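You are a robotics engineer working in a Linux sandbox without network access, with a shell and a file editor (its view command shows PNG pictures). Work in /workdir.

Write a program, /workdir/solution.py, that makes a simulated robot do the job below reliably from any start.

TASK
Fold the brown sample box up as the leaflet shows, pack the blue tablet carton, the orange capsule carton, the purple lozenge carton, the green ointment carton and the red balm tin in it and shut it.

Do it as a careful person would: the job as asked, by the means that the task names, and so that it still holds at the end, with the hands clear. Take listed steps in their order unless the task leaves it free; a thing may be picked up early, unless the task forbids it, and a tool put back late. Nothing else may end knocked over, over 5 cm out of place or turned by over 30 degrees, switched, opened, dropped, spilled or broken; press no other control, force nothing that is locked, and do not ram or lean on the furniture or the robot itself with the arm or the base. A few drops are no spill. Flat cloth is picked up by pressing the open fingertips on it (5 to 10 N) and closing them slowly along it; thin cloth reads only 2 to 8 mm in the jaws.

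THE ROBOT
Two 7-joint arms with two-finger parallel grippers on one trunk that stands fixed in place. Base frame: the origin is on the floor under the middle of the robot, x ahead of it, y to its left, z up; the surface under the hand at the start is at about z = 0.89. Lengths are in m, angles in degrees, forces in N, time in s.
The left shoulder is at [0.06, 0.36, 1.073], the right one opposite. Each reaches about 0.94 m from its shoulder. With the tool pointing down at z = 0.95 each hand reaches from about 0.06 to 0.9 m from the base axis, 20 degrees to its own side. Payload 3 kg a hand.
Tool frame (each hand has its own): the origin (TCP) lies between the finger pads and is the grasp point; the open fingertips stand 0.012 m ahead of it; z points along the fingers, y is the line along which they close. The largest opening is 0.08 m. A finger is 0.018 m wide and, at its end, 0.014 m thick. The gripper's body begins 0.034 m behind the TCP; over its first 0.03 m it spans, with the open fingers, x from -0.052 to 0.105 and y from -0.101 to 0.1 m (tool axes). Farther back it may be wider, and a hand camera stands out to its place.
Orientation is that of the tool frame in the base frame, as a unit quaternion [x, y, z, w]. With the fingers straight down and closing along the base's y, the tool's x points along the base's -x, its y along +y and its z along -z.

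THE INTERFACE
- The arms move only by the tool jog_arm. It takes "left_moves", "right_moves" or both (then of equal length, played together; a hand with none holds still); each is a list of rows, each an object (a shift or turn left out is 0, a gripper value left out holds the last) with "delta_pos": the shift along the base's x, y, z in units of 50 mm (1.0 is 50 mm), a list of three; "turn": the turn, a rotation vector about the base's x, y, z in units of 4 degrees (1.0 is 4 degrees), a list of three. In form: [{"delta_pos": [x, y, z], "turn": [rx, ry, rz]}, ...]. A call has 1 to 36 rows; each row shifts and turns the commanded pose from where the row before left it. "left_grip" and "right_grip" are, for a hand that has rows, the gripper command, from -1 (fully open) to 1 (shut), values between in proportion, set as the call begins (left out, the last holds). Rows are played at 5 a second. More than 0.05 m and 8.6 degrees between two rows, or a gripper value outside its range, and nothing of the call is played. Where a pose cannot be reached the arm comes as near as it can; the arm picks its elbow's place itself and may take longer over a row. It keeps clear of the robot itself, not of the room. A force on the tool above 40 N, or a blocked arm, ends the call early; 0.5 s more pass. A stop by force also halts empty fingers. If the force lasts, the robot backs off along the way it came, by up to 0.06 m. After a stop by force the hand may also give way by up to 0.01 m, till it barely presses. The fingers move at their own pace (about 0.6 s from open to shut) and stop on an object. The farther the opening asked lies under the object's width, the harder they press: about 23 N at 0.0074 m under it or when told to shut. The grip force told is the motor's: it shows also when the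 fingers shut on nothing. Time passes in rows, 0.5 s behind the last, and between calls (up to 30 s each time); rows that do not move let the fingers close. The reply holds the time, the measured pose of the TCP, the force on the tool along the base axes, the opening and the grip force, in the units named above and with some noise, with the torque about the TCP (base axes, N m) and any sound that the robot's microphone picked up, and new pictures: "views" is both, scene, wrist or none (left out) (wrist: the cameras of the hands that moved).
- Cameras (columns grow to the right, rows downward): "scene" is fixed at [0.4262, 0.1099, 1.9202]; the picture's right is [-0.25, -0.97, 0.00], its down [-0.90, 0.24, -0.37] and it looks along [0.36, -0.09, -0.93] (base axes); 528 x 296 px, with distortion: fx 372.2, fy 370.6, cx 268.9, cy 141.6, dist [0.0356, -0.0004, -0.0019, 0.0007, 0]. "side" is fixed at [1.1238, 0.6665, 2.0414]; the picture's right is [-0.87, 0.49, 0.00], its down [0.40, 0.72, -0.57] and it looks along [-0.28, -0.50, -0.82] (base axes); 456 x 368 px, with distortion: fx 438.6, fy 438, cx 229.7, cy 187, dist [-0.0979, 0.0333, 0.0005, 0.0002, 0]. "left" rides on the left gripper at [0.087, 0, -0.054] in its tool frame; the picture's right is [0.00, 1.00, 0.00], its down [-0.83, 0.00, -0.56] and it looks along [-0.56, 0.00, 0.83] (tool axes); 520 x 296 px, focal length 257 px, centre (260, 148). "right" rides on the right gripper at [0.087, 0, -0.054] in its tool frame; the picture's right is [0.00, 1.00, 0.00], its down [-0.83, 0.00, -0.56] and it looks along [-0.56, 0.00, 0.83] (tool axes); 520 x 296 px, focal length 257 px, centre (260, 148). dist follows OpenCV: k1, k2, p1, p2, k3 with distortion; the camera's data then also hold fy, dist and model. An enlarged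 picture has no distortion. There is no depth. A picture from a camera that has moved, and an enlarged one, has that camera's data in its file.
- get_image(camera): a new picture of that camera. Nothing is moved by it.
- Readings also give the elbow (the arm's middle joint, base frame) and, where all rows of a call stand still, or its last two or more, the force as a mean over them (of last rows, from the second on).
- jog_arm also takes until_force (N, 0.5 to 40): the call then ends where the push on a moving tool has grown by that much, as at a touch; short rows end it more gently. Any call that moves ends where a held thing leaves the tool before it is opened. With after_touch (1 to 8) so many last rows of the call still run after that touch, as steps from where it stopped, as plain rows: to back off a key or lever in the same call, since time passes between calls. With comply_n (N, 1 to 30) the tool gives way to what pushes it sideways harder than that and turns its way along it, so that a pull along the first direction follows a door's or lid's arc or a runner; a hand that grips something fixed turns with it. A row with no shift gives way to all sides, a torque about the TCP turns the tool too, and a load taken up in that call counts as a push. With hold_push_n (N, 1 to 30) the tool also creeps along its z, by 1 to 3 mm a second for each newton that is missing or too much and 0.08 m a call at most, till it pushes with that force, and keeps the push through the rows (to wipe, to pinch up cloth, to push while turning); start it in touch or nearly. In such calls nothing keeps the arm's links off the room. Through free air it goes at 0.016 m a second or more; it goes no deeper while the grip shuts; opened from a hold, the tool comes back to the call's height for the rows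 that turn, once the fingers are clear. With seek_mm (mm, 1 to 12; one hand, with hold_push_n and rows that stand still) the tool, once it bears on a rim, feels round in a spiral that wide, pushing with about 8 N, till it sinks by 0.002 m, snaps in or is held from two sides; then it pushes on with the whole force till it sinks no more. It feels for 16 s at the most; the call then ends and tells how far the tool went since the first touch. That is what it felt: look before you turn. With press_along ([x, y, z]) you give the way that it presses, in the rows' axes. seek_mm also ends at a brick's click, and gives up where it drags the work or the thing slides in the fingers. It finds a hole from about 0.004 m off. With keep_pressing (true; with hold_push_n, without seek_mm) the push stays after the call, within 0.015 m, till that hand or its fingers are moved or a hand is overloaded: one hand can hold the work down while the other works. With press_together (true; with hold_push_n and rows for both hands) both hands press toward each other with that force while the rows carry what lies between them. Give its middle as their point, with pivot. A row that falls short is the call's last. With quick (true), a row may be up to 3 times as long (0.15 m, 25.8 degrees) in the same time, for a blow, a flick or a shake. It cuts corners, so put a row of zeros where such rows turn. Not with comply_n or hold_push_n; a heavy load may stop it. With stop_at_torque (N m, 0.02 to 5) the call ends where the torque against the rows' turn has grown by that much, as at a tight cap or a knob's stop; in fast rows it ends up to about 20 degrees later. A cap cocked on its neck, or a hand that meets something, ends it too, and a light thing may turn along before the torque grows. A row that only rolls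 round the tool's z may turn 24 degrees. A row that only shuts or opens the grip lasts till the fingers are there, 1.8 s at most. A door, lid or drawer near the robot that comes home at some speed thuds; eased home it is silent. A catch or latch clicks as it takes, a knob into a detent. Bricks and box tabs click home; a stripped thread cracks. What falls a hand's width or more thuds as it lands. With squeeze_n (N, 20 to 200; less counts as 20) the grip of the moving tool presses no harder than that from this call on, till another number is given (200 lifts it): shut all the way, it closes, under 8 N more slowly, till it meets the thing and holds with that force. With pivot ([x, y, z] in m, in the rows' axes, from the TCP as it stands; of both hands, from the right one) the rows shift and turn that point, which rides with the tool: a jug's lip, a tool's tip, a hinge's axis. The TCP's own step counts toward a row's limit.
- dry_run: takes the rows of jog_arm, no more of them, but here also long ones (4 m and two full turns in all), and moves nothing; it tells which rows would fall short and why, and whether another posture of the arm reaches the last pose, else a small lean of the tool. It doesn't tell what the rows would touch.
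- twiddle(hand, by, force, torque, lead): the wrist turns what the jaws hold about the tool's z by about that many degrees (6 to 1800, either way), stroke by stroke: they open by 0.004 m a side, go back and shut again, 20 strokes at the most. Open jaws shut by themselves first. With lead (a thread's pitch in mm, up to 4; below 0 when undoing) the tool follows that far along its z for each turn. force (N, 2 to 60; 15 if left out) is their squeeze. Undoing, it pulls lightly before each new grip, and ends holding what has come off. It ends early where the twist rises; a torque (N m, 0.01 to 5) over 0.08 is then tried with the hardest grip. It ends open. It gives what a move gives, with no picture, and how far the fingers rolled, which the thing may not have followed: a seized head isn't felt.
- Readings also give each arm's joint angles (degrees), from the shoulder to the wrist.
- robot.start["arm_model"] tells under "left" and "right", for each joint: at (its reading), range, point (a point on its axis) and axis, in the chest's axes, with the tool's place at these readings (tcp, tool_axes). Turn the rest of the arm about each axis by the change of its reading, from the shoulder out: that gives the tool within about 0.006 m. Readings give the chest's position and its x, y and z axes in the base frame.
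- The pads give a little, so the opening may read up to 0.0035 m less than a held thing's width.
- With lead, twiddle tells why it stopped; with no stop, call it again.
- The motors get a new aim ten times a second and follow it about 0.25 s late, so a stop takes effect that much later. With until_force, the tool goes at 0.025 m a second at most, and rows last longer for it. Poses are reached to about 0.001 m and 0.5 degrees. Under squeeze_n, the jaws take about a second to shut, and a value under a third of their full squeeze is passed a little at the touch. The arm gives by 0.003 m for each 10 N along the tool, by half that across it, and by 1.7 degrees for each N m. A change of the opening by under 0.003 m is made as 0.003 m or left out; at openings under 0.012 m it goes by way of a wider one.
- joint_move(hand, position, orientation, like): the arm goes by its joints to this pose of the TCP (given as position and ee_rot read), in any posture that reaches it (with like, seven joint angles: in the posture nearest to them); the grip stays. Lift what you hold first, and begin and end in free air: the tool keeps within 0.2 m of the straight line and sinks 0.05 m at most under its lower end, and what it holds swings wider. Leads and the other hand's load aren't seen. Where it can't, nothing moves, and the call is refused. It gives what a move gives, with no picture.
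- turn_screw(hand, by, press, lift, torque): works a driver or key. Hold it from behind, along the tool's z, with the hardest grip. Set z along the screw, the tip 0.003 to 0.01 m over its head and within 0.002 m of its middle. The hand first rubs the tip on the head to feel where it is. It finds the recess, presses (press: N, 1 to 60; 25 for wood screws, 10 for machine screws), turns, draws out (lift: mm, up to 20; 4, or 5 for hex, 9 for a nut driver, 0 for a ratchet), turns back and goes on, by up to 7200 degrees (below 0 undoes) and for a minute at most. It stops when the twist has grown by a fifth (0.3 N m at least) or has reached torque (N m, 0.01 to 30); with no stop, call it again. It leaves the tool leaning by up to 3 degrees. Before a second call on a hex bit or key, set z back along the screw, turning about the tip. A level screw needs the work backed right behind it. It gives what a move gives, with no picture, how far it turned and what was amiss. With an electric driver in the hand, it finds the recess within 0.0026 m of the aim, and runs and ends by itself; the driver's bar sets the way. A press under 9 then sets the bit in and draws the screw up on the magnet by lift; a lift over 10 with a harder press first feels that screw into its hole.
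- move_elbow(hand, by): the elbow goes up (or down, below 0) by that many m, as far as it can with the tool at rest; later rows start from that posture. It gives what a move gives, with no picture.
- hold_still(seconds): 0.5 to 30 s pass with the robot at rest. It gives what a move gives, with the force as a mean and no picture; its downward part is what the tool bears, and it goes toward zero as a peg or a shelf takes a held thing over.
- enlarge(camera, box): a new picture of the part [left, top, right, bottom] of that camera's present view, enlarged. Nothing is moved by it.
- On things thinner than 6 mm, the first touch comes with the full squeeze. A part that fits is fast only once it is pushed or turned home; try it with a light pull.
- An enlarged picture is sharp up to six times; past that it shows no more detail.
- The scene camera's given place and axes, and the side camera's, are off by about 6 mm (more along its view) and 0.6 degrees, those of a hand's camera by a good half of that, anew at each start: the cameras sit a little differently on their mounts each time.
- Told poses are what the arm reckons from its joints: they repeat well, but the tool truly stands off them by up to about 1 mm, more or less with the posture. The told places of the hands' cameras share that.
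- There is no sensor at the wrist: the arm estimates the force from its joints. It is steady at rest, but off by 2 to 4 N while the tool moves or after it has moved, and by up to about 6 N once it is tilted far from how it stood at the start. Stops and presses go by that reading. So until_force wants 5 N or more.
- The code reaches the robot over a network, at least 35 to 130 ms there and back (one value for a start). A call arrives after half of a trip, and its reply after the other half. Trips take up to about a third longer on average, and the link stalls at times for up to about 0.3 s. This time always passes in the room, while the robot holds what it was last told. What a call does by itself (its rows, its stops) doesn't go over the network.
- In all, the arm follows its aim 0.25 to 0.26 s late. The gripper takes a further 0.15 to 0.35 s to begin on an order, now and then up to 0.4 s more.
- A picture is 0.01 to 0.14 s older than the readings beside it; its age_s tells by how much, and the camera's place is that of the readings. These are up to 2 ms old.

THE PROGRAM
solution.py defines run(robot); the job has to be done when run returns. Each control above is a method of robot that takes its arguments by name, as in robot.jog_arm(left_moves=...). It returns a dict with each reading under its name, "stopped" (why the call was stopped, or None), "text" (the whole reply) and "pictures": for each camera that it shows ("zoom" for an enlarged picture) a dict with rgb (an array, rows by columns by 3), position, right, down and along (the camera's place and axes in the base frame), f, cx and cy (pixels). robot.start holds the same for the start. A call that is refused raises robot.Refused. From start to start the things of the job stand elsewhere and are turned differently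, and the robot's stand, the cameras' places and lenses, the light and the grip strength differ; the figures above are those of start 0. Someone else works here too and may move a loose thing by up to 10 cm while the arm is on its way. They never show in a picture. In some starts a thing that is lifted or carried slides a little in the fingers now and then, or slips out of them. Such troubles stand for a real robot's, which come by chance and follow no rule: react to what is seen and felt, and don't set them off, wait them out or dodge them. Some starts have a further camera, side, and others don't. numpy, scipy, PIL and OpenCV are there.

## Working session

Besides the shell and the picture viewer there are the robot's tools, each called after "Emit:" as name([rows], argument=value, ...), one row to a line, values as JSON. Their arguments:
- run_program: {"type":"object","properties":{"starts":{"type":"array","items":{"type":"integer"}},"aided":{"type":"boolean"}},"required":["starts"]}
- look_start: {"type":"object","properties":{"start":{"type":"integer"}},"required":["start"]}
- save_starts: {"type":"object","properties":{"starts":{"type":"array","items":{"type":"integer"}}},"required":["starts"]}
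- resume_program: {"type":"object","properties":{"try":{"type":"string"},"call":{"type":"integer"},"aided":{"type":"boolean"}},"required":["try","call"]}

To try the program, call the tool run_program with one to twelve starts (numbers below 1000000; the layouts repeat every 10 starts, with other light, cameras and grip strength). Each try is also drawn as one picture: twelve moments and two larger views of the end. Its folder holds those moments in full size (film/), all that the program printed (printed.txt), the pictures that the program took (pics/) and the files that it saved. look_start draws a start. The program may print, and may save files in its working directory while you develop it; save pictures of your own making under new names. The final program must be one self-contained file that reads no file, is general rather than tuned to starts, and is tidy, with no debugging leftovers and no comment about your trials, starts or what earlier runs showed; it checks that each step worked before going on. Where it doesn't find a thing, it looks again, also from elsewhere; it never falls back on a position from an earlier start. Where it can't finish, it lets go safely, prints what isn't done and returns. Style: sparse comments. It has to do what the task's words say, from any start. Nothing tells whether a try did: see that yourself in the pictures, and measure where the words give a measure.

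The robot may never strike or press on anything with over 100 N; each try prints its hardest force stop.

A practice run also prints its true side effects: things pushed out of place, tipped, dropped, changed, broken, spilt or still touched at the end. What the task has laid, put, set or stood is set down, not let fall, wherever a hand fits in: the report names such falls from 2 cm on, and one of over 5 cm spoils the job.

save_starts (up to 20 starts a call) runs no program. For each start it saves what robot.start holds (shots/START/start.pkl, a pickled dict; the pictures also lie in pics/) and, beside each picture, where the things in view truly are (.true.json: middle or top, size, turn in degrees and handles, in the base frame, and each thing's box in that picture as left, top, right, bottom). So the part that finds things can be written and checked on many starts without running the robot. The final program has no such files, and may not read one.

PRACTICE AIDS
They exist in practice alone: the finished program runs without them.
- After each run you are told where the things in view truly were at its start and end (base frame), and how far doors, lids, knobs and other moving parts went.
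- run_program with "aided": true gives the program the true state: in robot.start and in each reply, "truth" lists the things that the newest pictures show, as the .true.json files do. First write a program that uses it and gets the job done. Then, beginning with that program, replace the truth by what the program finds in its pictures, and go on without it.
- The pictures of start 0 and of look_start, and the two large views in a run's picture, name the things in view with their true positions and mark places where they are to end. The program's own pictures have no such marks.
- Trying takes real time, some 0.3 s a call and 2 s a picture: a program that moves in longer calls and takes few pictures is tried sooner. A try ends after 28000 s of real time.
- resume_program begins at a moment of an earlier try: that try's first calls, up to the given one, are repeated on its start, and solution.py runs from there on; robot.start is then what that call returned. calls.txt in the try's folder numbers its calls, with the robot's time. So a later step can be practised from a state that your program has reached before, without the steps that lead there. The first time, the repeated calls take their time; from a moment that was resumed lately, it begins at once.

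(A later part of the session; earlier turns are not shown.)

View /workdir/runs/058_start83/film.png

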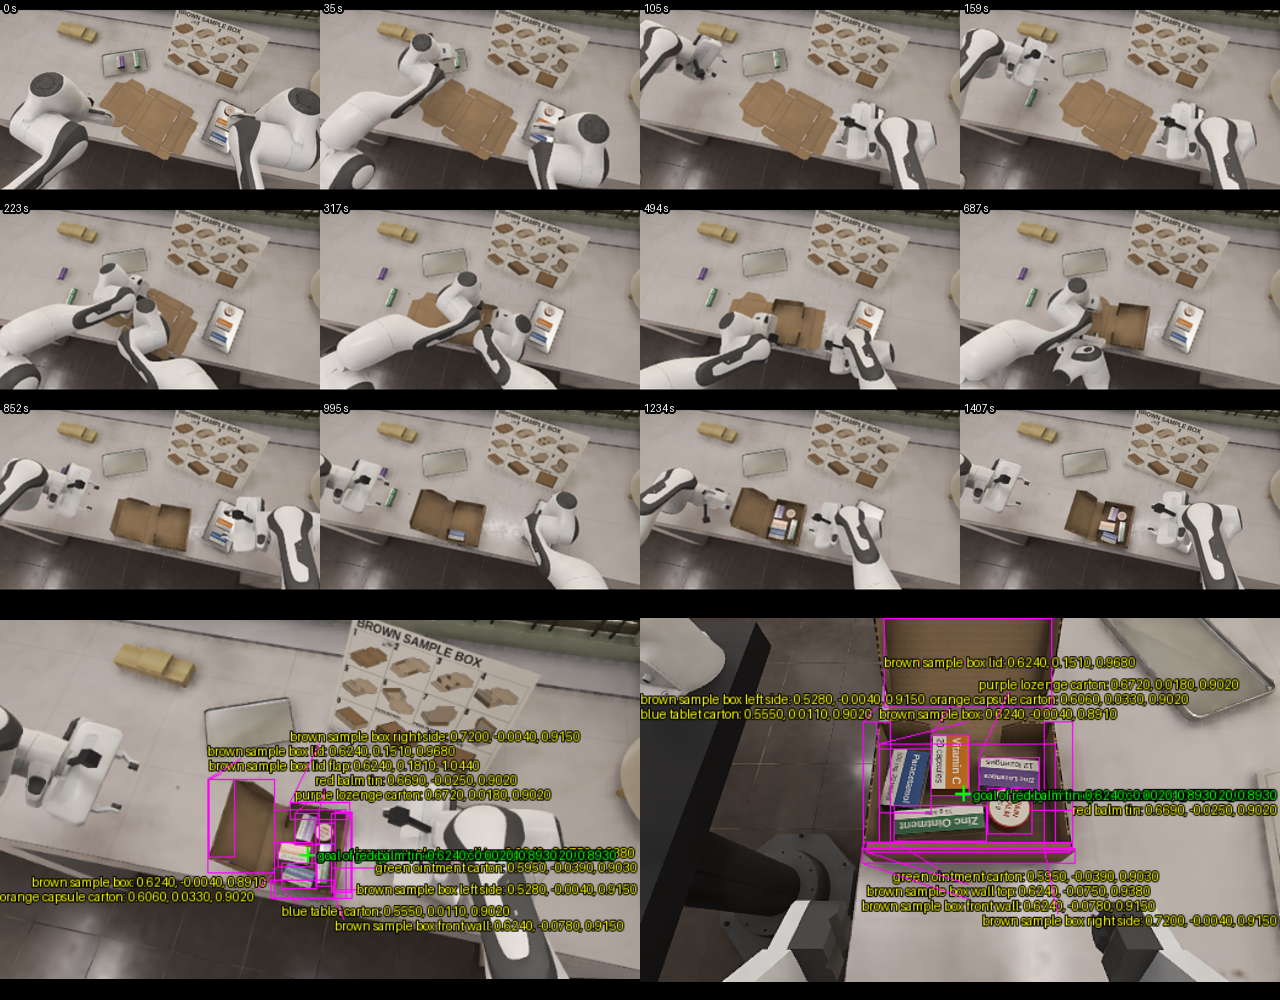

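```bash
cd /workdir; wc -l src/*.py; cat dev/b.sh; cat dev/lidlog.sh; cat dev/lg.sh; ls runs | tail -15
```

```text
  226 src/10_rig.py
  281 src/20_sight.py
  213 src/30_samples.py
  157 src/40_look.py
  423 src/50_fold.py
  212 src/60_pack.py
   15 src/70_run.py
   84 src/aid.py
 1611 total
#!/bin/bash
# dev build: src/[0-9]*.py + aid + run file
cd /workdir; cat src/[0-9]*.py src/aid.py dev/$1 > solution.py; python3 -c "import ast;ast.parse(open('solution.py').read())"
#!/bin/bash
n=$(grep -n "FORCED lid back\|tuck_lid_in" /workdir/runs/$1/log.txt | head -1 | cut -d: -f1)
tail -n +$((n-4)) /workdir/runs/$1/log.txt | sed -E 's/np.float64//g; s/array//g; s/<[a-z_]+:[0-9]+//; s/\[ +/[/g; s/  +/ /g; s/ (blu|ora|pur|gre|red)\[[^]]*\]-?[0-9]+(T[0-9.]+)?//g; s/ (nfe|ffe|nbe|fbe|front|top|inner|ns|fs)=-?[0-9]+//g; s/\(the readings.*//; s/ J \[.*//' | grep -v "settle\|overhang" | cut -c1-150 | sed -n "${2:-1},${3:-70}p"
#!/bin/bash
# lg.sh RUN from to : compact log
awk -v a=$2 -v b=$3 '/^[0-9]+ t=/{n=$1} n>=a&&n<=b' /workdir/runs/$1/log.txt | sed -E 's/<[a-z_]+:[0-9]+//; s/np.float64//g; s/array//g; s/ t=0 / /; s/\[ +/[/g; s/  +/ /g' | { if [ "$4" = i ]; then cat; else sed -E 's/ (blu|ora|pur|gre|red)\[[^]]*\]-?[0-9]+(T[0-9.]+)?//g'; fi; } | cut -c1-${5:-210}
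054_start78
054_start79
055_start75
056_start75
057_start75
058_start80
058_start81
058_start82
058_start83
058_start84
058_start85
058_start86
058_start87
058_start88
058_start89
```

```bash
cd /workdir; cat src/10_rig.py src/20_sight.py
```

```text
"""Fold the sample box, pack the five samples and shut it.

Box frame (mm): origin on the table under the middle of the base, v toward the
lid, u along the lid's hinge (away from the robot), w up.
"""
import copy
import itertools
import re
from contextlib import suppress

import cv2
import numpy as np
from scipy import ndimage, optimize
from scipy.spatial.transform import Rotation

TABLE = 0.89
HANDS = ('left', 'right')
SIDE = {'left': 1, 'right': -1}
U, V, W = np.eye(3)
REACH = 0.712
POSTURE = [0, 5, -5, 114, 59, 80, 61]


class Trouble(Exception):
    pass


class Slipped(Trouble):
    pass


class OutOfReach(Trouble):
    pass


def sin(a):
    return np.sin(np.radians(a))


def cos(a):
    return np.cos(np.radians(a))


def unit(v):
    v = np.asarray(v, float)
    return v / np.linalg.norm(v)


def turn(axis, angle):
    return Rotation.from_rotvec(unit(axis) * np.radians(angle)).as_matrix()


def aim(z, x):
    """Tool axes with the fingers along z and the camera toward x."""
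    z = unit(z)
    x = unit(x - z * (z @ x))
    return np.column_stack([x, np.cross(z, x), z])


def other(hand):
    return 'left' if hand == 'right' else 'right'


def outward(hand, p):
    """The level direction from the hand's shoulder to p."""
    return unit([p[0] - 0.06, p[1] - 0.36 * SIDE[hand], 0])


class Place:
    """A frame that lies on the table."""

    def __init__(self, x, y, yaw):
        self.origin = np.array([x, y, TABLE])
        self.yaw = yaw
        self.axes = turn(W, yaw)

    def point(self, p):
        return self.origin + np.asarray(p, float) @ self.axes.T / 1000

    def local(self, p):
        return (np.asarray(p) - self.origin) @ self.axes * 1000

    def near(self, place, distance, angle):
        return np.linalg.norm(place.origin - self.origin) * 1000 < distance and abs(place.yaw - self.yaw) < angle

    def tip(self, p, R):
        """The tool pose that puts the middle of the fingertips at p."""
        return self.point(p - 12 * R[:, 2]), self.axes @ R


class Rig:
    """The two arms, moved along lists of poses."""

    def __init__(self, robot):
        self.robot = robot
        self.state = robot.start
        self.clicks = 0
        self.goal = {h: self.pose(h) for h in HANDS}

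    def pose(self, hand):
        return (np.array(self.state[hand + '_position']),
                Rotation.from_quat(self.state[hand + '_ee_rot']).as_matrix())

    def force(self, hand):
        return np.array(self.state[hand + '_contact_force'])

    def opening(self, hand):
        return self.state[hand + '_opening'] * 1000

    def stretch(self, hand, pose):
        """How far the wrist is from the shoulder at that pose."""
        p, R = pose
        start = self.robot.start
        arm = (p - 0.207 * R[:, 2] - start['chest position'] - start['arm_model'][hand]['point'][0]) @ R
        return np.hypot(np.hypot(*arm[:2]) - 0.088, arm[2])

    def within_reach(self, hand, pose):
        p, R = pose
        return p - outward(hand, p) * 1.1 * max(self.stretch(hand, pose) - REACH, 0), R

    def steps(self, hand, path, step, swing):
        p, R = self.goal[hand]
        poses = []
        for q, Q in path:
            spin = Rotation.from_matrix(Q @ R.T).as_rotvec()
            n = int(np.ceil(max(np.linalg.norm(q - p) * 1000 / step, np.degrees(np.linalg.norm(spin)) / swing, 1e-6)))
            poses += [(p + (q - p) * f, Rotation.from_rotvec(spin * f).as_matrix() @ R)
                      for f in np.arange(1, n + 1) / n]
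            p, R = q, Q
        return poses

    def rows(self, hand, poses):
        return [{'delta_pos': ((q - p) / 0.05).tolist(),
                 'turn': (Rotation.from_matrix(Q @ R.T).as_rotvec(degrees=True) / 4).tolist()}
                for (p, R), (q, Q) in zip([self.goal[hand]] + poses, poses)]

    def go(self, paths, grips=None, step=40, swing=8, holding=False, **options):
        """Play the paths together. Openings and steps are in mm. Tells whether a touch ended it."""
        for h, gap in (grips or {}).items():
            options[h + '_grip'] = float(np.clip(1 - gap / 40, -1, 1))
        todo = {h: self.steps(h, path, step, swing) for h, path in paths.items()}
        while any(todo.values()):
            count = min(36, max(map(len, todo.values())))
            part = {h: (poses + paths[h][-1:] * count)[:count] for h, poses in todo.items()}
            self.state = self.robot.jog_arm(**{h + '_moves': self.rows(h, p) for h, p in part.items()}, **options)
            self.clicks += ' '.join(re.findall(r'heard:.*', self.state['text'])).count('click')
            stopped = self.state['stopped']
            if not stopped and 'out of reach' not in self.state['text']:
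                self.goal.update({h: p[-1] for h, p in part.items()})
                todo = {h: poses[count:] for h, poses in todo.items()}
                continue
            self.sync(*HANDS)
            if not stopped:
                raise OutOfReach('the arm does not reach that far')
            if 'as was asked' in stopped:
                return True
            if 'left the tool' not in stopped:
                raise Trouble(stopped)
            if holding:
                raise Slipped(stopped)
            row = re.search(r'row (\d+)', stopped)
            done = int(row.group(1)) - 1 if row else count - 1
            todo = {h: self.steps(h, poses[done:] or paths[h][-1:], step, swing) for h, poses in todo.items()}
        return False

    def move(self, hand, path, gap=None, **options):
        return self.go({hand: path}, None if gap is None else {hand: gap}, **options)

    def grip(self, hand, gap, force=200):
        self.move(hand, [self.goal[hand]], gap, squeeze_n=force)
        return self.opening(hand)

    def wait(self, seconds):
        self.state = self.robot.hold_still(seconds=seconds)

    def sync(self, *hands):
        self.goal.update({h: self.pose(h) for h in hands})

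    def shifted(self, hand, by):
        p, R = self.goal[hand]
        return p + np.asarray(by) / 1000, R

    def route(self, hand, pose, clear):
        """Up to the height `clear`, across, and down; the wrist turns the way that its joint allows."""
        def split(R):
            axis = np.cross(-W, R[:, 2])
            lean = axis / max(np.linalg.norm(axis), 1e-9) * np.arccos(np.clip(-R[2, 2], -1, 1))
            x = Rotation.from_rotvec(-lean).apply(R[:, 0])
            return lean, (np.degrees(np.arctan2(-SIDE[hand] * x[1], x[0])) - 65) % 360 + 65

        (p, R), (q, Q) = self.goal[hand], pose
        (lean0, twist0), (lean1, twist1) = split(R), split(Q)
        a = np.array([*p[:2], max(p[2], TABLE + clear / 1000)])
        b = np.array([*q[:2], max(q[2], TABLE + clear / 1000)])
        n = int(max(np.linalg.norm(b - a) / 0.038,
                    (abs(twist1 - twist0) + np.degrees(np.linalg.norm(lean1 - lean0))) / 7.8)) + 1
        path = [(a, R)]
        for f in np.linspace(0, 1, n + 1)[1:]:
            twist = twist0 + (twist1 - twist0) * f
            upright = aim(-W, np.array([cos(twist), -SIDE[hand] * sin(twist), 0]))
            path.append((a + (b - a) * f, Rotation.from_rotvec(lean0 + (lean1 - lean0) * f).as_matrix() @ upright))
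        return [self.within_reach(hand, pose) for pose in path + [pose]]

    def travel(self, poses, grips=None, clear=100):
        """Through free air, at one height or at one for each hand."""
        self.go({h: self.route(h, pose, clear[h] if isinstance(clear, dict) else clear) for h, pose in poses.items()}, grips)
        self.sync(*poses)

    def park(self, poses, clear):
        """Travel with open hands, and undo the drift that the wrist's turns leave in the arms' posture."""
        astray = []
        try:
            self.travel(poses, dict.fromkeys(poses, 80), clear)
        except OutOfReach:
            for hand, pose in poses.items():
                try:
                    self.travel({hand: pose}, None, clear)
                except OutOfReach:
                    astray.append(hand)
        for hand, (p, R) in poses.items():
            if hand in astray or max(abs(np.subtract(self.state[hand + '_joint angles'], POSTURE)[:5:2])) > 25:
                with suppress(self.robot.Refused):
                    self.state = self.robot.joint_move(hand=hand, position=p.tolist(), like=POSTURE,
                                                       orientation=Rotation.from_matrix(R).as_quat().tolist())
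                self.sync(hand)



# ------------------------------------------------------------------ pictures

# Middle hue, its tolerance and the least saturation.
COLOURS = {'brown': (35, 19, 0.14), 'blue': (220, 20, 0.10), 'orange': (23, 8.5, 0.19),
           'purple': (265, 22, 0.09), 'green': (138, 35, 0.08), 'red': (3, 12, 0.17)}


def contours(mask, gap):
    mask = cv2.morphologyEx(mask.astype(np.uint8), cv2.MORPH_CLOSE, cv2.getStructuringElement(cv2.MORPH_ELLIPSE, (gap, gap)))
    return cv2.findContours(mask, cv2.RETR_EXTERNAL, cv2.CHAIN_APPROX_NONE)[0]


def solid(mask):
    return cv2.drawContours(np.zeros(mask.shape, np.uint8), contours(mask, 9), -1, 1, -1)


def edge_distance(mask):
    """Pixels to the mask's edge, below 0 inside."""
    return cv2.distanceTransform(1 - mask, cv2.DIST_L2, 5) - cv2.distanceTransform(mask, cv2.DIST_L2, 5) + mask - 0.5


def read(image, pixels, outside=0):
    return ndimage.map_coordinates(image, pixels.T[::-1], order=1, cval=outside, output=float)


def prism(outline, low, high, first=0):
    """Corners and faces (top, bottom, then the sides) of an upright prism."""
    outline = np.array(outline, float)
    if cv2.contourArea(outline.astype(np.float32), True) < 0:
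        outline = outline[::-1]
    n = len(outline)
    corners = np.array([[*p, w] for w in (high, low) for p in outline])
    faces = [range(n), range(2 * n - 1, n - 1, -1)] + [(i, i + n, (i + 1) % n + n, (i + 1) % n) for i in range(n)]
    return corners, [np.array(face) + first for face in faces]


class Camera:
    """A hand's camera, with its white balance and the error of its mount (mm and degrees)."""

    def __init__(self):
        self.white = None
        self.error = np.zeros(6)

    def balanced(self, rgb):
        if self.white is None:
            pixels = rgb[::3, ::3].reshape(-1, 3) + 1.0
            pixels = pixels[pixels.sum(1) > 0.5 * np.percentile(pixels.sum(1), 90)]
            tint = pixels / pixels.mean(1, keepdims=True)
            warmth = tint[:, 0] - tint[:, 2]
            self.white = np.median(tint[warmth < np.percentile(warmth, 10) + 0.1], 0)
        return (rgb / self.white / 255).astype(np.float32)


class View:
    """A picture from a hand's camera, at twice its size."""

    def __init__(self, camera, picture, opening):
        self.camera = camera
        self.position = np.array(picture['position'])
        self.axes = np.column_stack([picture[k] for k in ('right', 'down', 'along')])
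        self.f, self.centre = 2 * picture['f'], 2 * np.array([picture['cx'], picture['cy']]) - 0.5
        self.image = cv2.GaussianBlur(cv2.resize(camera.balanced(picture['rgb']), None, fx=2, fy=2), (0, 0), 1.2)
        self.hue, saturation, self.value = cv2.split(cv2.cvtColor(self.image, cv2.COLOR_RGB2HSV))
        self.saturation = saturation * self.value / (self.value + 0.15)
        rows, columns = np.indices(self.hue.shape)
        self.valid = np.zeros(self.hue.shape, np.uint8)
        self.valid[6:-6, 6:-6] = ((rows < 420) | (abs(columns - self.centre[0]) < 2.3 * opening - 28))[6:-6, 6:-6]

    def mask(self, colour, strictness=1):
        hue, tolerance, least = COLOURS[colour]
        return solid((abs((self.hue - hue + 180) % 360 - 180) < tolerance) & (self.saturation > least * strictness))

    def past(self, box):
        """The same view, less the part where the three standing walls hide the inside of the box."""
        view = copy.copy(self)
        if box.walled():
            corners, faces = prism([(-92, 74), (-92, -63), (92, -63), (92, 74)], 20, 49)
            view.valid = self.valid & ~draw(faces[2:5], self.project(box.point(corners)), self.valid.shape)
        return view

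    def frame(self, error=None):
        error = self.camera.error if error is None else error
        return self.position + self.axes @ error[:3] / 1000, self.axes @ Rotation.from_rotvec(error[3:], degrees=True).as_matrix()

    def project(self, points, error=None):
        position, axes = self.frame(error)
        d = (points - position) @ axes
        return self.centre + self.f * d[:, :2] / np.maximum(d[:, 2:], 0.01)

    def on_plane(self, pixels, height):
        position, axes = self.frame()
        rays = np.column_stack([(pixels - self.centre) / self.f, np.ones(len(pixels))]) @ axes.T
        return position + rays * (TABLE + height / 1000 - position[2]) / np.minimum(rays[:, 2:], -0.05)


def facing(faces, pixels):
    return [face for face in faces if cv2.contourArea(pixels[face].astype(np.float32), True) < 0]


def draw(faces, pixels, shape):
    mask = np.zeros(shape, np.uint8)
    for face in facing(faces, pixels):
        cv2.fillPoly(mask, [np.round(pixels[face] * 8).astype(np.int32)], 1, shift=3)
    return solid(mask)


def outline(faces, pixels, view):
    """Points on the model's silhouette, as weights of its corners, and how far off its edge each is."""
    edges = np.array(sorted({tuple(sorted(edge)) for face in facing(faces, pixels) for edge in zip(face, np.roll(face, 1))}))
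    counts = np.minimum(np.linalg.norm(pixels[edges[:, 0]] - pixels[edges[:, 1]], axis=1) // 8, 150).astype(int)
    a, b = np.repeat(edges, counts, 0).T
    f = np.concatenate([(np.arange(n) + 0.5) / n for n in counts])
    points = pixels[a] + (pixels[b] - pixels[a]) * f[:, None]
    depth = read(edge_distance(draw(faces, pixels, view.valid.shape)), points)
    keep = np.flatnonzero((depth > -2) & (read(view.valid, points) > 0.99))
    weights = np.zeros((len(keep), len(pixels)))
    weights[range(len(keep)), a[keep]] = 1 - f[keep]
    weights[range(len(keep)), b[keep]] = f[keep]
    return weights, depth[keep]


def fit(views, masks, faces, project, guess, spread, scales=(24, 16, 10, 6, 4, 3, 2, 2)):
    """Lay a model's silhouette on the masks' edges. Gives its parameters and the misses in pixels."""
    distances = [edge_distance(mask) for mask in masks]
    guess, spread = np.append(guess, 0.0), np.append(spread, 1.0)
    free, p = np.flatnonzero(spread), guess.copy()

    def misses(q):
        return np.concatenate([read(distance, weights @ pixels, 99) - depth - q[-1] for distance, pixels, (weights, depth)
                               in zip(distances, project(q[:-1]), outlines)])

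    for scale in scales:
        outlines = [outline(faces, pixels, view) for view, pixels in zip(views, project(p[:-1]))]
        for _ in range(2):
            miss = misses(p)
            steps = np.diag(spread)[free] * 0.02
            slope = np.array([misses(p + step) - miss for step in steps]) / 0.02
            weight = 0.25 / (1 + (miss / scale) ** 2) ** 2 * (abs(slope).max(0, initial=0) < 1000)
            p[free] -= spread[free] * np.linalg.solve((slope * weight) @ slope.T + np.eye(len(free)),
                                                      (slope * weight) @ miss + (p - guess)[free] / spread[free])
    return p[:-1], misses(p)


def agreement(miss):
    return np.sum(abs(miss) < 3) / max(len(miss), 20)


# ------------------------------------------------------------------ the box

HALF_U, HALF_V, WALL = 96.5, 74.0, 47.0


def blank():
    """Each panel's parent, its outward direction and distance to its hinge, and its outline when flat."""
    def mirrored(*half):
        return list(half) + [(-u, v) for u, v in half[::-1]]

    panels = {'base': (None, V, 0, mirrored((96.5, -74), (96.5, 74))),
              'front': ('base', -V, 74, mirrored((96.5, -74), (96.5, -121))),
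              'top': ('front', -V, 121, mirrored((94.3, -121), (94.3, -128))),
              'inner': ('top', -V, 128, mirrored((92, -128), (92, -172), (69, -172), (67, -175), (36, -175), (34, -172))),
              'back': ('base', V, 74, mirrored((96.5, 74), (96.5, 121))),
              'lid': ('back', V, 121, mirrored((92.9, 121), (92.9, 259))),
              'flap': ('lid', V, 259, mirrored((87.4, 259), (75.4, 298)))}
    side = (96.5, -70.5), (143, -70.5), (143, 70.5), (96.5, 70.5)
    wing = (92, 125), (104, 132), (115, 142.7), (125, 158.8), (130.8, 170.6), (130.8, 237.3), (92, 252.8)
    for s, name in ((-1, 'near'), (1, 'far')):
        panels[name + ' side'] = 'base', s * U, 96.5, [(s * u, v) for u, v in side]
        panels[name + ' wing'] = 'lid', s * U, 92, [(s * u, v) for u, v in wing]
        for e, end, tip in ((-1, 'front', 129.7), (1, 'back', 125)):
            ear = (99, 70.5), (141.2, 70.5), (141.2, tip - 19.7), (131.4, tip), (99, tip)
            panels[f'{name} {end} ear'] = name + ' side', e * V, 70.5, [(s * u, e * v) for u, v in ear]
    return panels


class Box(Place):
    """Where the box lies and how far each panel is folded."""

    PANELS = blank()
    FLAT, FACES = {}, []
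    for name, panel in PANELS.items():
        FLAT[name], faces = prism(panel[3], 0, 3, sum(map(len, FLAT.values())))
        FACES += faces

    def __init__(self, x, y, yaw, angles=()):
        super().__init__(x, y, yaw)
        self.angles = {**dict.fromkeys(self.PANELS, 0.0), **dict(angles)}

    def at(self, place):
        return Box(*place.origin[:2], place.yaw, self.angles)

    def lid(self):
        return self.angles['back'] + self.angles['lid']

    def walled(self):
        return self.angles['front'] > 0

    def holds(self, place):
        return self.walled() and all(abs(self.local(place.origin)[:2]) < (HALF_U, HALF_V))

    def hides(self, points, eye):
        """Which points lie behind one of the three standing walls; all in the box frame."""
        def zone(p):
            u, v = abs(p[..., 0]), p[..., 1]
            return np.where(v > HALF_V, 0, 1 * ((u < 98) & (v > -76)) + ((u < 95) & (v > -66)))

        above = points + (eye - points) * np.maximum(49 - points[..., 2:], 0) / (eye[2] - points[..., 2:])
        return (zone(points) != zone(above)) & self.walled()

    def edges(self):
        corners = Box(*self.origin[:2], self.yaw, {**self.angles, 'front': 90 * self.walled()}).corners()
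        return np.vstack([np.linspace(corners[face], corners[np.roll(face, 1)], 30).reshape(-1, 3) for face in self.FACES])

    def corners(self):
        frames = {None: (np.eye(3), np.zeros(3))}
        for name, (parent, out, distance, _) in self.PANELS.items():
            R, shift = frames[parent]
            tilt = np.outer(W, out) - np.outer(out, W)
            Q = np.eye(3) + sin(self.angles[name]) * tilt + (1 - cos(self.angles[name])) * tilt @ tilt
            hinge = distance * out + 1.5 * W
            frames[name] = R @ Q, shift + R @ (hinge - Q @ hinge)
        return self.point(np.vstack([flat @ frames[name][0].T + frames[name][1] for name, flat in self.FLAT.items()]))

    def searched(self, views, reach=0.14):
        """The best match on a coarse map of the table, within reach of this place."""
        cell, half, n = 0.005, 66, 66 + int(reach / 0.005)
        grid = np.array([(x, y, 0) for y in range(-n, n + 1) for x in range(-n, n + 1)]) * cell + self.origin
        maps = [read((2.0 * view.mask('brown') - 1) * view.valid, view.project(grid)).reshape(2 * n + 1, -1).astype(np.float32)
                for view in views]
        found = []
        for yaw in self.yaw + np.arange(-44, 45, 4):
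            corners, score = Box(*self.origin[:2], yaw, self.angles).corners(), 0
            for view, seen in zip(views, maps):
                shadow = (view.on_plane(view.project(corners), 0) - self.origin)[:, :2] / cell + half
                stencil = np.zeros((2 * half + 1,) * 2, np.float32)
                for face in self.FACES:
                    cv2.fillPoly(stencil, [np.round(shadow[face]).astype(np.int32)], 1)
                score = score + cv2.matchTemplate(seen, stencil, cv2.TM_CCORR)
            _, best, _, where = cv2.minMaxLoc(score)
            found.append((best, *(self.origin[:2] + (np.array(where) - n + half) * cell), yaw))
        return Box(*max(found)[1:], self.angles)

    def fitted(self, views, hinges=(), cameras=()):
        """The place, those hinges and those cameras' errors, refined. Also gives the share of the edge that agrees."""
        def unpack(p):
            return Box(*p[:3], {**self.angles, **dict(zip(hinges, p[3:]))}), dict(zip(cameras, p[3 + len(hinges):].reshape(-1, 6)))

        def project(p):
            box, errors = unpack(p)
            corners = box.corners()
            return [view.project(corners, errors.get(view.camera)) for view in views]

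        p, miss = fit(views, [view.mask('brown') for view in views], self.FACES, project,
                      [*self.origin[:2], self.yaw, *(self.angles[name] for name in hinges)] + [0] * 6 * len(cameras),
                      [0.02, 0.02, 5] + [4] * len(hinges) + [3, 3, 5, 0.4, 0.4, 0.4] * len(cameras))
        box, errors = unpack(p)
        for camera, error in errors.items():
            camera.error = error
        return box, agreement(miss)

    def scanned(self, views, hinge):
        """With that hinge at the angle that explains the pictures best, or left as it is if they don't tell."""
        masks = [view.mask('brown') for view in views]

        def wrong(box):
            corners = box.corners()
            return sum(np.count_nonzero((draw(self.FACES, view.project(corners), mask.shape) ^ mask) & view.valid)
                       for view, mask in zip(views, masks))

        others = [Box(*self.origin[:2], self.yaw, {**self.angles, hinge: angle}) for angle in range(0, 121, 8)]
        return min([self] + others, key=lambda box: wrong(box) + 150 * (box is not self))

    def overhang(self, view):
        """For points along the expected silhouette, how many mm of card lie beyond them."""
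        corners = self.corners()
        pixels = view.project(corners)
        weights, _ = outline(self.FACES, pixels, view)
        depth = (weights @ corners - view.position) @ view.axes[:, 2]
        return -read(edge_distance(view.mask('brown')), weights @ pixels) * depth * 1000 / view.f
```

```bash
cd /workdir; cat src/30_samples.py src/40_look.py
```

```text
# ------------------------------------------------------------------ the samples

SMALL = 16, 10, 6, 4, 3, 2


def skin(size):
    """Points spread over a carton or a tin, and their normals."""
    points, normals = [], []
    for axis, sign in itertools.product(range(3), (-1, 1)):
        lines = [[sign * s / 2] if i == axis else ((np.arange(s // 5) + 0.5) / (s // 5) - 0.5) * s for i, s in enumerate(size)]
        points += itertools.product(*lines)
        normals += [sign * np.eye(3)[axis]] * (len(points) - len(normals))
    points, normals = np.array(points), np.array(normals)
    if size[0] != size[1]:
        return points, normals
    rim = normals[:, 2] == 0
    normals[rim] = [unit(p * (1, 1, 0)) for p in points[rim]]
    points[rim, :2] = normals[rim, :2] * size[0] / 2
    keep = np.hypot(*points.T[:2]) < size[0] / 2 + 0.1
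    return points[keep], normals[keep]


class Sample:
    """It is lowered into the box at the first spot, set down at the second and pushed to the third."""

    def __init__(self, name, size, hand, slack, *spots):
        self.name, self.size, self.hand, self.slack = name, np.array(size, float), hand, slack
        self.spots = [np.array([*spot, 3.0]) for spot in spots]
        self.colour, self.round = name.split()[0], size[0] == size[1]
        self.heading = 0 if hand == 'left' else -90
        self.seen = self.upset = self.dropped = False
        self.lay(None, 4)
        a, b, height = self.size / (2, 2, 1)
        if self.round:
            self.corners, self.faces = prism([(a * cos(t), b * sin(t)) for t in range(0, 360, 20)], 0, height)
        else:
            # Only a band of a carton's top is coloured.
            corners, faces = prism([(-a, -b), (a, -b), (a, b), (-a, b)], 0, height)
            self.corners = np.vstack([corners, [(-a, -0.2 * b, height), (a, -0.2 * b, height)]])
            self.faces = [np.array([8, 9, 2, 3])] + faces[3:]
        self.skin, self.normals = skin(self.size)

    def lay(self, place, level, pitch=0, on_side=False):
        self.place, self.level, self.pitch = place, level, pitch
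        self.lying = self.size[[0, 2, 1]] if on_side else self.size

    def handy(self, x, y, yaw):
        """Of its two ends, the one that suits its hand's wrist."""
        middle = 30 if self.hand == 'left' else -90
        return Place(x, y, (yaw - middle + 90) % 180 + middle - 90)

    def tall(self):
        return self.lying[0] * abs(sin(self.pitch)) + self.lying[2] * cos(self.pitch)

    def points(self):
        return self.place.point(self.skin * self.lying / self.size @ turn(V, self.pitch) + (self.level + self.tall() / 2) * W)

    def patches(self, view, mask):
        """Middle and direction of each patch of its colour that is about its size."""
        length, width, height = self.size
        pieces = [contour[:, 0] for contour in contours(mask, 31) if len(contour) > 25]
        pieces = sorted(pieces, key=len)[-5:]
        # Glare may cut a patch in two.
        for pixels in pieces + [np.vstack(pair) for pair in itertools.combinations(pieces, 2)]:
            points = view.on_plane(pixels, self.level + (0 if self.round else height - 2))[:, :2] * 1000
            middle, sides, yaw = cv2.minAreaRect(points.astype(np.float32))
            if len(pixels) > 50 and 0.6 * length < max(sides) < length + 45 and 8 < min(sides) < width + 35:
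                if self.round:
                    away = unit(middle - view.position[:2] * 1000)
                    middle = middle + away * (width / 2 + min((points - middle) @ away))
                yield *np.divide(middle, 1000), yaw + 90 * (sides[0] < sides[1])

    def lettering(self, view, place):
        """How plainly dark print shows where the white stripe should be."""
        length, width, height = self.size
        line = [(u, v * width, self.level + height) for v in (-0.34, -0.3, -0.26) for u in np.linspace(-0.2, 0.2, 40) * length]
        pixels = view.project(place.point(line))
        value = read(view.value * (view.saturation < 0.12), pixels).reshape(3, -1)
        return np.mean(ndimage.grey_closing(value, (1, 13)) - value) / view.value.mean() * np.mean(value > 0) ** 2

    def centred(self, view, place):
        """Moved along its length to where both ends of the top lie on steps in colour."""
        length, width, height = self.size
        along = np.arange(-length / 2 - 14, length / 2 + 14.1, 0.5)
        steps = 0
        for v in (-0.45, -0.16, -0.04, 0.45):
            pixels = view.project(place.point([(u, v * width, self.level + height) for u in along]))
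            colours = np.array([read(channel, pixels) for channel in cv2.split(view.image)])
            step = np.linalg.norm(ndimage.gaussian_filter1d(np.log(colours + 0.1), 1.6, order=1), axis=0) ** 0.7
            steps = steps + np.where(read(view.valid, pixels) > 0.99, step, np.nan)
        both = steps[:57] * steps[-57:]
        shift = 0 if np.isnan(both[18:39]).any() else np.nanargmax(both) / 2 - 14
        return Place(*place.point(shift * U)[:2], place.yaw)

    def label(self, view, place):
        """How plainly a pale disc in a red rim shows near that place, and where."""
        u, v = np.mgrid[-44:44.1:0.5, -44:44.1:0.5]
        pixels = view.project(place.point(np.column_stack([u.ravel(), v.ravel(), np.full(u.size, self.level + self.size[2])])))
        red, green, _ = (read(channel, pixels).reshape(u.shape) for channel in cv2.split(view.image))
        redness = np.clip((red - green) / (red + green + 0.1), 0, 0.25).astype(np.float32)
        radius = np.hypot(u, v)[40:-40, 40:-40] / self.size[0] * 2
        rim, disc = abs(radius - 0.96) < 0.04, abs(radius - 0.82) < 0.06
        match = cv2.matchTemplate(redness, (rim / rim.sum() - disc / disc.sum()).astype(np.float32), cv2.TM_CCORR)
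        _, best, _, (j, i) = cv2.minMaxLoc(match)
        return best, Place(*place.point([i / 2 - 20, j / 2 - 20, 0])[:2], place.yaw)

    def sightings(self, view):
        """A score, about 1 at best, and a place for each way that it might lie."""
        def project(p):
            return [view.project(Place(*p).point(self.corners + self.level * W))]

        for mask in (view.mask(self.colour), view.mask(self.colour, 2.3)):
            for x, y, yaw in self.patches(view, mask):
                if self.round:
                    p, miss = fit([view], [mask], self.faces, project, [x, y, self.heading], [0.01, 0.01, 0], SMALL)
                    contrast, place = self.label(view, Place(*p))
                    yield 0.2 + 0.5 * agreement(miss / 2) + 5 * contrast, place if contrast > 0.04 else Place(*p)
                    continue
                # Sides that lie in shadow are missing from the mask.
                for faces, turned in itertools.product((self.faces, self.faces[:1]), (yaw, yaw + 180)):
                    p, miss = fit([view], [mask], faces, project, [x, y, turned], [0.01, 0.01, 10], SMALL)
                    place = self.centred(view, Place(*p))
                    yield agreement(miss) + 3 * min(self.lettering(view, place), 0.1) - 0.2, self.handy(*place.origin[:2], place.yaw)

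    def posed(self, views, box):
        """The middle and the axes, tilted or not, that best explain its colour in the views; in the box frame."""
        masks = [cv2.GaussianBlur((2.0 * view.mask(self.colour) - 1) * view.valid, (0, 0), 2) for view in views]
        coloured = np.where(self.round | (abs(self.normals[:, 0]) + (self.normals[:, 2] < 0) > 0), 1,
                            np.where(self.normals[:, 2] > 0, self.skin[:, 1] > -0.1 * self.size[1], 0.2))

        def seen(view, mask, points):
            hidden = box.hides(points, box.local(view.frame()[0]))
            return read(mask, view.project(box.point(points).reshape(-1, 3))).reshape(hidden.shape) * ~hidden

        def scores(middles, axes):
            points = middles[:, None] + self.skin @ axes.transpose(0, 2, 1)
            total = 0
            for view, mask in zip(views, masks):
                rays = box.local(view.frame()[0]) - middles
                area = np.maximum((rays[:, None] @ axes)[:, 0] @ self.normals.T, 0) / np.linalg.norm(rays, axis=1)[:, None] ** 3
                total = total + (area * coloured * seen(view, mask, points)).sum(1) * rays[:, 2] ** 2 / len(views)
            return total * 25 / self.size[0] / self.size[1] - 0.03 * np.maximum(-points[..., 2].min(1), 0)

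        grid = box.local(self.place.origin) + np.mgrid[-120:121:4, -120:121:4, 8:60:4].transpose(1, 2, 3, 0)
        votes = ndimage.uniform_filter(sum(seen(view, mask, grid) for view, mask in zip(views, masks)), (7, 7, 3))
        starts = itertools.product((0, 45, 90, 135, 180, 225, 270, 315), (-45, 0, 45), (0, 90, 180, 270))
        axes = Rotation.from_euler('ZYX', list(starts), degrees=True).as_matrix()
        middles = np.tile(grid.reshape(-1, 3)[votes.argmax()], (len(axes), 1))
        random = np.random.default_rng(0)
        for spread, keep in zip(np.geomspace(8, 0.4, 28), np.geomspace(len(axes), 4, 28).astype(int)):
            steps = random.normal(0, spread, (len(axes), 24, 6)) * (np.arange(24) > 0)[:, None]
            middles = (middles[:, None] + steps[..., :3]).reshape(-1, 3)
            axes = Rotation.from_rotvec(2 * steps[..., 3:].reshape(-1, 3), degrees=True).as_matrix() @ np.repeat(axes, 24, 0)
            score = scores(middles, axes)
            best = score.reshape(-1, 24).argmax(1) + np.arange(0, len(score), 24)
            best = best[np.argsort(-score[best])[:keep]]
            middles, axes = middles[best], axes[best]
        return score[best[0]], middles[0], axes[0]

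    def settle(self, box, middle, axes):
        """Note that pose as a heading and a pitch about whichever of its axes lies most level."""
        if self.round:
            across = unit(np.cross(W, axes[:, 2]) + 1e-6 * U)
            along, on_side = np.cross(across, axes[:, 2]), False
        else:
            on_side = abs(axes[2, 1]) > abs(axes[2, 2]) + 0.2
            along, across = axes[:, 0], axes[:, 2 if on_side else 1]
        place = self.handy(*box.point(middle)[:2], box.yaw + np.degrees(np.arctan2(-across[0], across[1])))
        pitch = np.degrees(np.arctan(along[2] / (along @ box.axes.T @ place.axes[:, 0])))
        self.lay(place, 0, pitch * (abs(pitch) > 9), on_side)
        level = middle[2] - self.tall() / 2
        self.level = level if level > 9 else 3 if box.holds(place) else np.clip(level, 0, 4)
        self.upset = axes[2, 2] < cos(14) or level > 9


class Grip:
    """A way to hold a sample: the hand's heading and lean, and where its fingertips are."""

    def __init__(self, item, lean, turned, part, play):
        length, width, _ = item.lying
        self.place, self.level, self.lean = item.handy(*item.place.origin[:2], item.place.yaw + turned), item.level, lean
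        self.width = length if turned else width
        self.gap = min(self.width + play, 80)
        self.offset = part * length * cos(item.pitch)
        self.bite = max(item.tall() / 2 - part * length * sin(item.pitch) - 1.5 + min(item.level, 4) / 2, item.tall() - 40)
        self.plain = not (lean or part or item.pitch or turned and not item.round)

    def pose(self, place, level, lean=0):
        tips = np.array([-self.offset, 0, level + self.bite + 8 * abs(sin(lean))])
        return place.tip(tips, aim(sin(lean) * U - cos(lean) * W, U))

    def short(self, by):
        """The pose that many mm short of taking the sample."""
        p, R = self.pose(self.place, self.level, self.lean)
        return p - R[:, 2] * by / 1000, R

    def hits(self, points, short):
        """How many of those points the fingers, the hand's body or its camera would meet."""
        p, R = self.short(short)
        x, y, z = ((points - p) @ R * 1000).T
        fingers = (abs(x) < 11) & (abs(y) < self.gap / 2 + np.where(z < -10, 23, 15)) & (z < 13)
        body = ((abs(x) < 34) & (abs(y) < 102) | (abs(x - 60) < 47) & (abs(y) < 25)) & (z < -33)
        return np.count_nonzero(fingers | body)


def samples():
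    return [Sample('blue tablet carton', (72, 42, 19), 'right', (5, 6), (-36, 18), (-42, 18), (-62, 30)),
            Sample('orange capsule carton', (72, 42, 19), 'right', (5, 6), (8, 18), (3, 18), (-17, 30)),
            Sample('purple lozenge carton', (66, 38, 18), 'left', (8, 8), (46, -10), (46, 6), (46, 45)),
            Sample('green ointment carton', (95, 27, 20), 'left', (8, 7), (22, -28), (22, -28), (-28, -37)),
            Sample('red balm tin', (47, 47, 19), 'right', (12, 16), (49, -6), (49, -6), (49, -6))]


# ------------------------------------------------------------------ looking

SHIFTS = 0 * U, 0 * U, 40 * U + 70 * V, -20 * U - 70 * V
FARTHEST = {'left': 1.1, 'right': 0.92}
SEARCH = {'left': [(0.93, 0.22), (0.75, 0.48), (0.78, 0.2), (0.8, 0.0), (0.93, 0.4)],
          'right': [(0.73, -0.32), (0.66, -0.3), (0.7, -0.05), (0.85, -0.25), (0.72, -0.5)]}


def leaning(hand, lean, camera=1):
    """Fingers tilted toward the box from the hand's own side, closing along u, camera on top (1) or below (-1)."""
    return aim(-SIDE[hand] * sin(lean) * V - cos(lean) * W, -SIDE[hand] * camera * V)


class Looking:
    """Keeps track of the box and the samples with the hands' cameras."""

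    def __init__(self, robot):
        self.rig = Rig(robot)
        self.cameras = {hand: Camera() for hand in HANDS}
        self.box = Box(0.68, 0, 0)
        self.views = []

    def view(self, hand):
        return View(self.cameras[hand], self.rig.robot.get_image(camera=hand)['pictures'][hand], self.rig.opening(hand))

    def views_from(self, poses):
        with suppress(OutOfReach):
            self.rig.travel(poses, dict.fromkeys(poses, 80), self.clearance(160))
        return [self.view(hand) for hand in poses]

    def clearance(self, least=100):
        """Heights to travel at; only the left hand has the lid in its way."""
        return {'left': max((self.box.corners()[:, 2].max() - TABLE) * 1000 + 55, least), 'right': least}

    def settle(self, box, hinges):
        folded = [name for name, angle in box.angles.items() if angle > 0 or name in hinges]
        for _ in range(2 if hinges else 1):
            for hinge in hinges:
                box = box.scanned(self.views, hinge)
            box, agreed = box.fitted(self.views, folded)
        return agreed, box

    def survey(self, shift):
        self.rig.park({h: (np.minimum(self.box.point(shift + [0, 62 + 260 * SIDE[h], 230]), [0.74, 1, 2]), leaning(h, 58))
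                       for h in HANDS}, self.clearance(160))
        self.views = [self.view(hand) for hand in HANDS]

    def look(self, *hinges):
        """Find the box from both its ends, and how far those hinges are folded."""
        for shift in SHIFTS:
            before = self.box
            self.survey(shift)
            agreed, box = self.settle(before, hinges)
            if agreed < 0.85:
                agreed, box = max((agreed, box), self.settle(before.searched(self.views).fitted(self.views)[0], hinges),
                                  key=lambda found: found[0])
            if agreed > 0.55:
                self.box = box
            if agreed > 0.7 and box.near(before, 60, 25):
                return
        raise Trouble('the box is not to be seen in any shape that I know')

    def calibrate(self):
        """Work out how the cameras sit on their mounts, from four pictures of the flat blank."""
        for shift in SHIFTS:
            self.survey(shift)
            self.box, _ = self.box.searched(self.views).fitted(self.views)
            close = self.views_from({h: (np.minimum(self.box.point([-20, 62 + 170 * SIDE[h], 170]), [0.7, 1, 2]),
                                         aim(-W, -U)) for h in HANDS})
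            self.box, agreed = self.box.fitted(self.views + close, cameras=list(self.cameras.values()))
            if agreed > 0.8:
                return
            for camera in self.cameras.values():
                camera.error = np.zeros(6)
        raise Trouble('the flat box is not to be seen')

    def confirm(self, *hands):
        for beyond in (self.box.overhang(self.view(hand)) for hand in hands):
            if np.sum(beyond > 7) > 18 + 0.2 * len(beyond) or np.sum(abs(beyond) < 7) < 0.15 * len(beyond) - 3:
                raise Trouble('the box is not where it was')

    def approach(self, poses, grips, clear=100):
        self.rig.travel(poses, grips, clear)
        self.confirm(*poses)

    def sight(self, item, views, where=lambda place: True):
        """Tells whether the sample shows in those views, and notes its place."""
        found = [(score, place) for view in views for score, place in item.sightings(view.past(self.box))
                 if score > 0.5 and where(place) and place.origin[0] < FARTHEST[item.hand]]
        if not found:
            return False
        # In the box, a neighbour's white stripe can pass for its own.
        packed = item.place and self.box.holds(item.place)
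        _, place = max(found, key=lambda found: found[0] + (0.15 if packed and found[1].near(item.place, 8, 360) else 0))
        level = 3 if self.box.holds(place) else 2 if item.place and not place.near(item.place, 25, 360) else item.level
        item.lay(place, level)
        item.seen, item.upset = True, False
        return True

    def find(self, item):
        for x, y in ([item.place.origin[:2]] if item.place else []) + SEARCH[item.hand]:
            pose = np.array([np.clip(x - 0.14, 0.45, 0.78), y, TABLE + 0.235]), aim(sin(10) * U - cos(10) * W, -U)
            views = self.views_from({item.hand: pose})
            if self.sight(item, views):
                return views
        raise Trouble(f'the {item.name} is not to be seen')

    def inspect(self, item):
        """Look at a sample from three sides, since it may lie tilted or turned over."""
        for _ in range(3):
            before, views = item.place, []
            over = Place(np.clip(before.origin[0], 0.5, 0.78), before.origin[1], 0)
            height = self.clearance(215)[item.hand] - 75
            for yaw in (0, 120, 240):
                views += self.views_from({item.hand: over.tip(height * W, aim(-W, turn(W, yaw * SIDE[item.hand]) @ U))})
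            score, *pose = item.posed(views, self.box)
            if score > 0.08:
                item.settle(self.box, *pose)
            else:
                self.find(item)
            if item.place.near(before, 70 if score > 0.08 else 20, 360):
                item.seen = True
                return
        raise Trouble(f'the {item.name} is not where it seems to be')

    def back_off(self):
        """Set down what is held, open what is pinched and draw both hands back the way that their fingers point."""
        rig = self.rig
        for hand in HANDS:
            height = (rig.goal[hand][0][2] - TABLE) * 1000
            if 15 < rig.opening(hand) < 60 and rig.state[hand + '_grip_force'] > 12 and height > 30:
                with suppress(Trouble):
                    rig.move(hand, [rig.shifted(hand, (20 - height) * W)], step=5, until_force=7, holding=True)
            for _ in range(3):
                with suppress(Trouble):
                    if rig.opening(hand) > 1.5:
                        rig.move(hand, [rig.shifted(hand, 2 * W)] * 4, rig.opening(hand) + 10)
                    if rig.goal[hand][0][2] < TABLE + 0.2:
                        rig.move(hand, [rig.shifted(hand, 4 * W - 10 * rig.goal[hand][1][:, 2]),
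                                        rig.shifted(hand, 15 * W - 70 * rig.goal[hand][1][:, 2])], step=10)
                    break

    def repeat(self, step, done, *hinges, tries=4):
        """Do the step and look, until it has worked."""
        for _ in range(tries):
            if done():
                return
            try:
                step()
            except Trouble as trouble:
                print('Trying again:', trouble)
                self.back_off()
            self.look(*hinges)
        if not done():
            raise Trouble(f'it did not work in {tries} tries')
```

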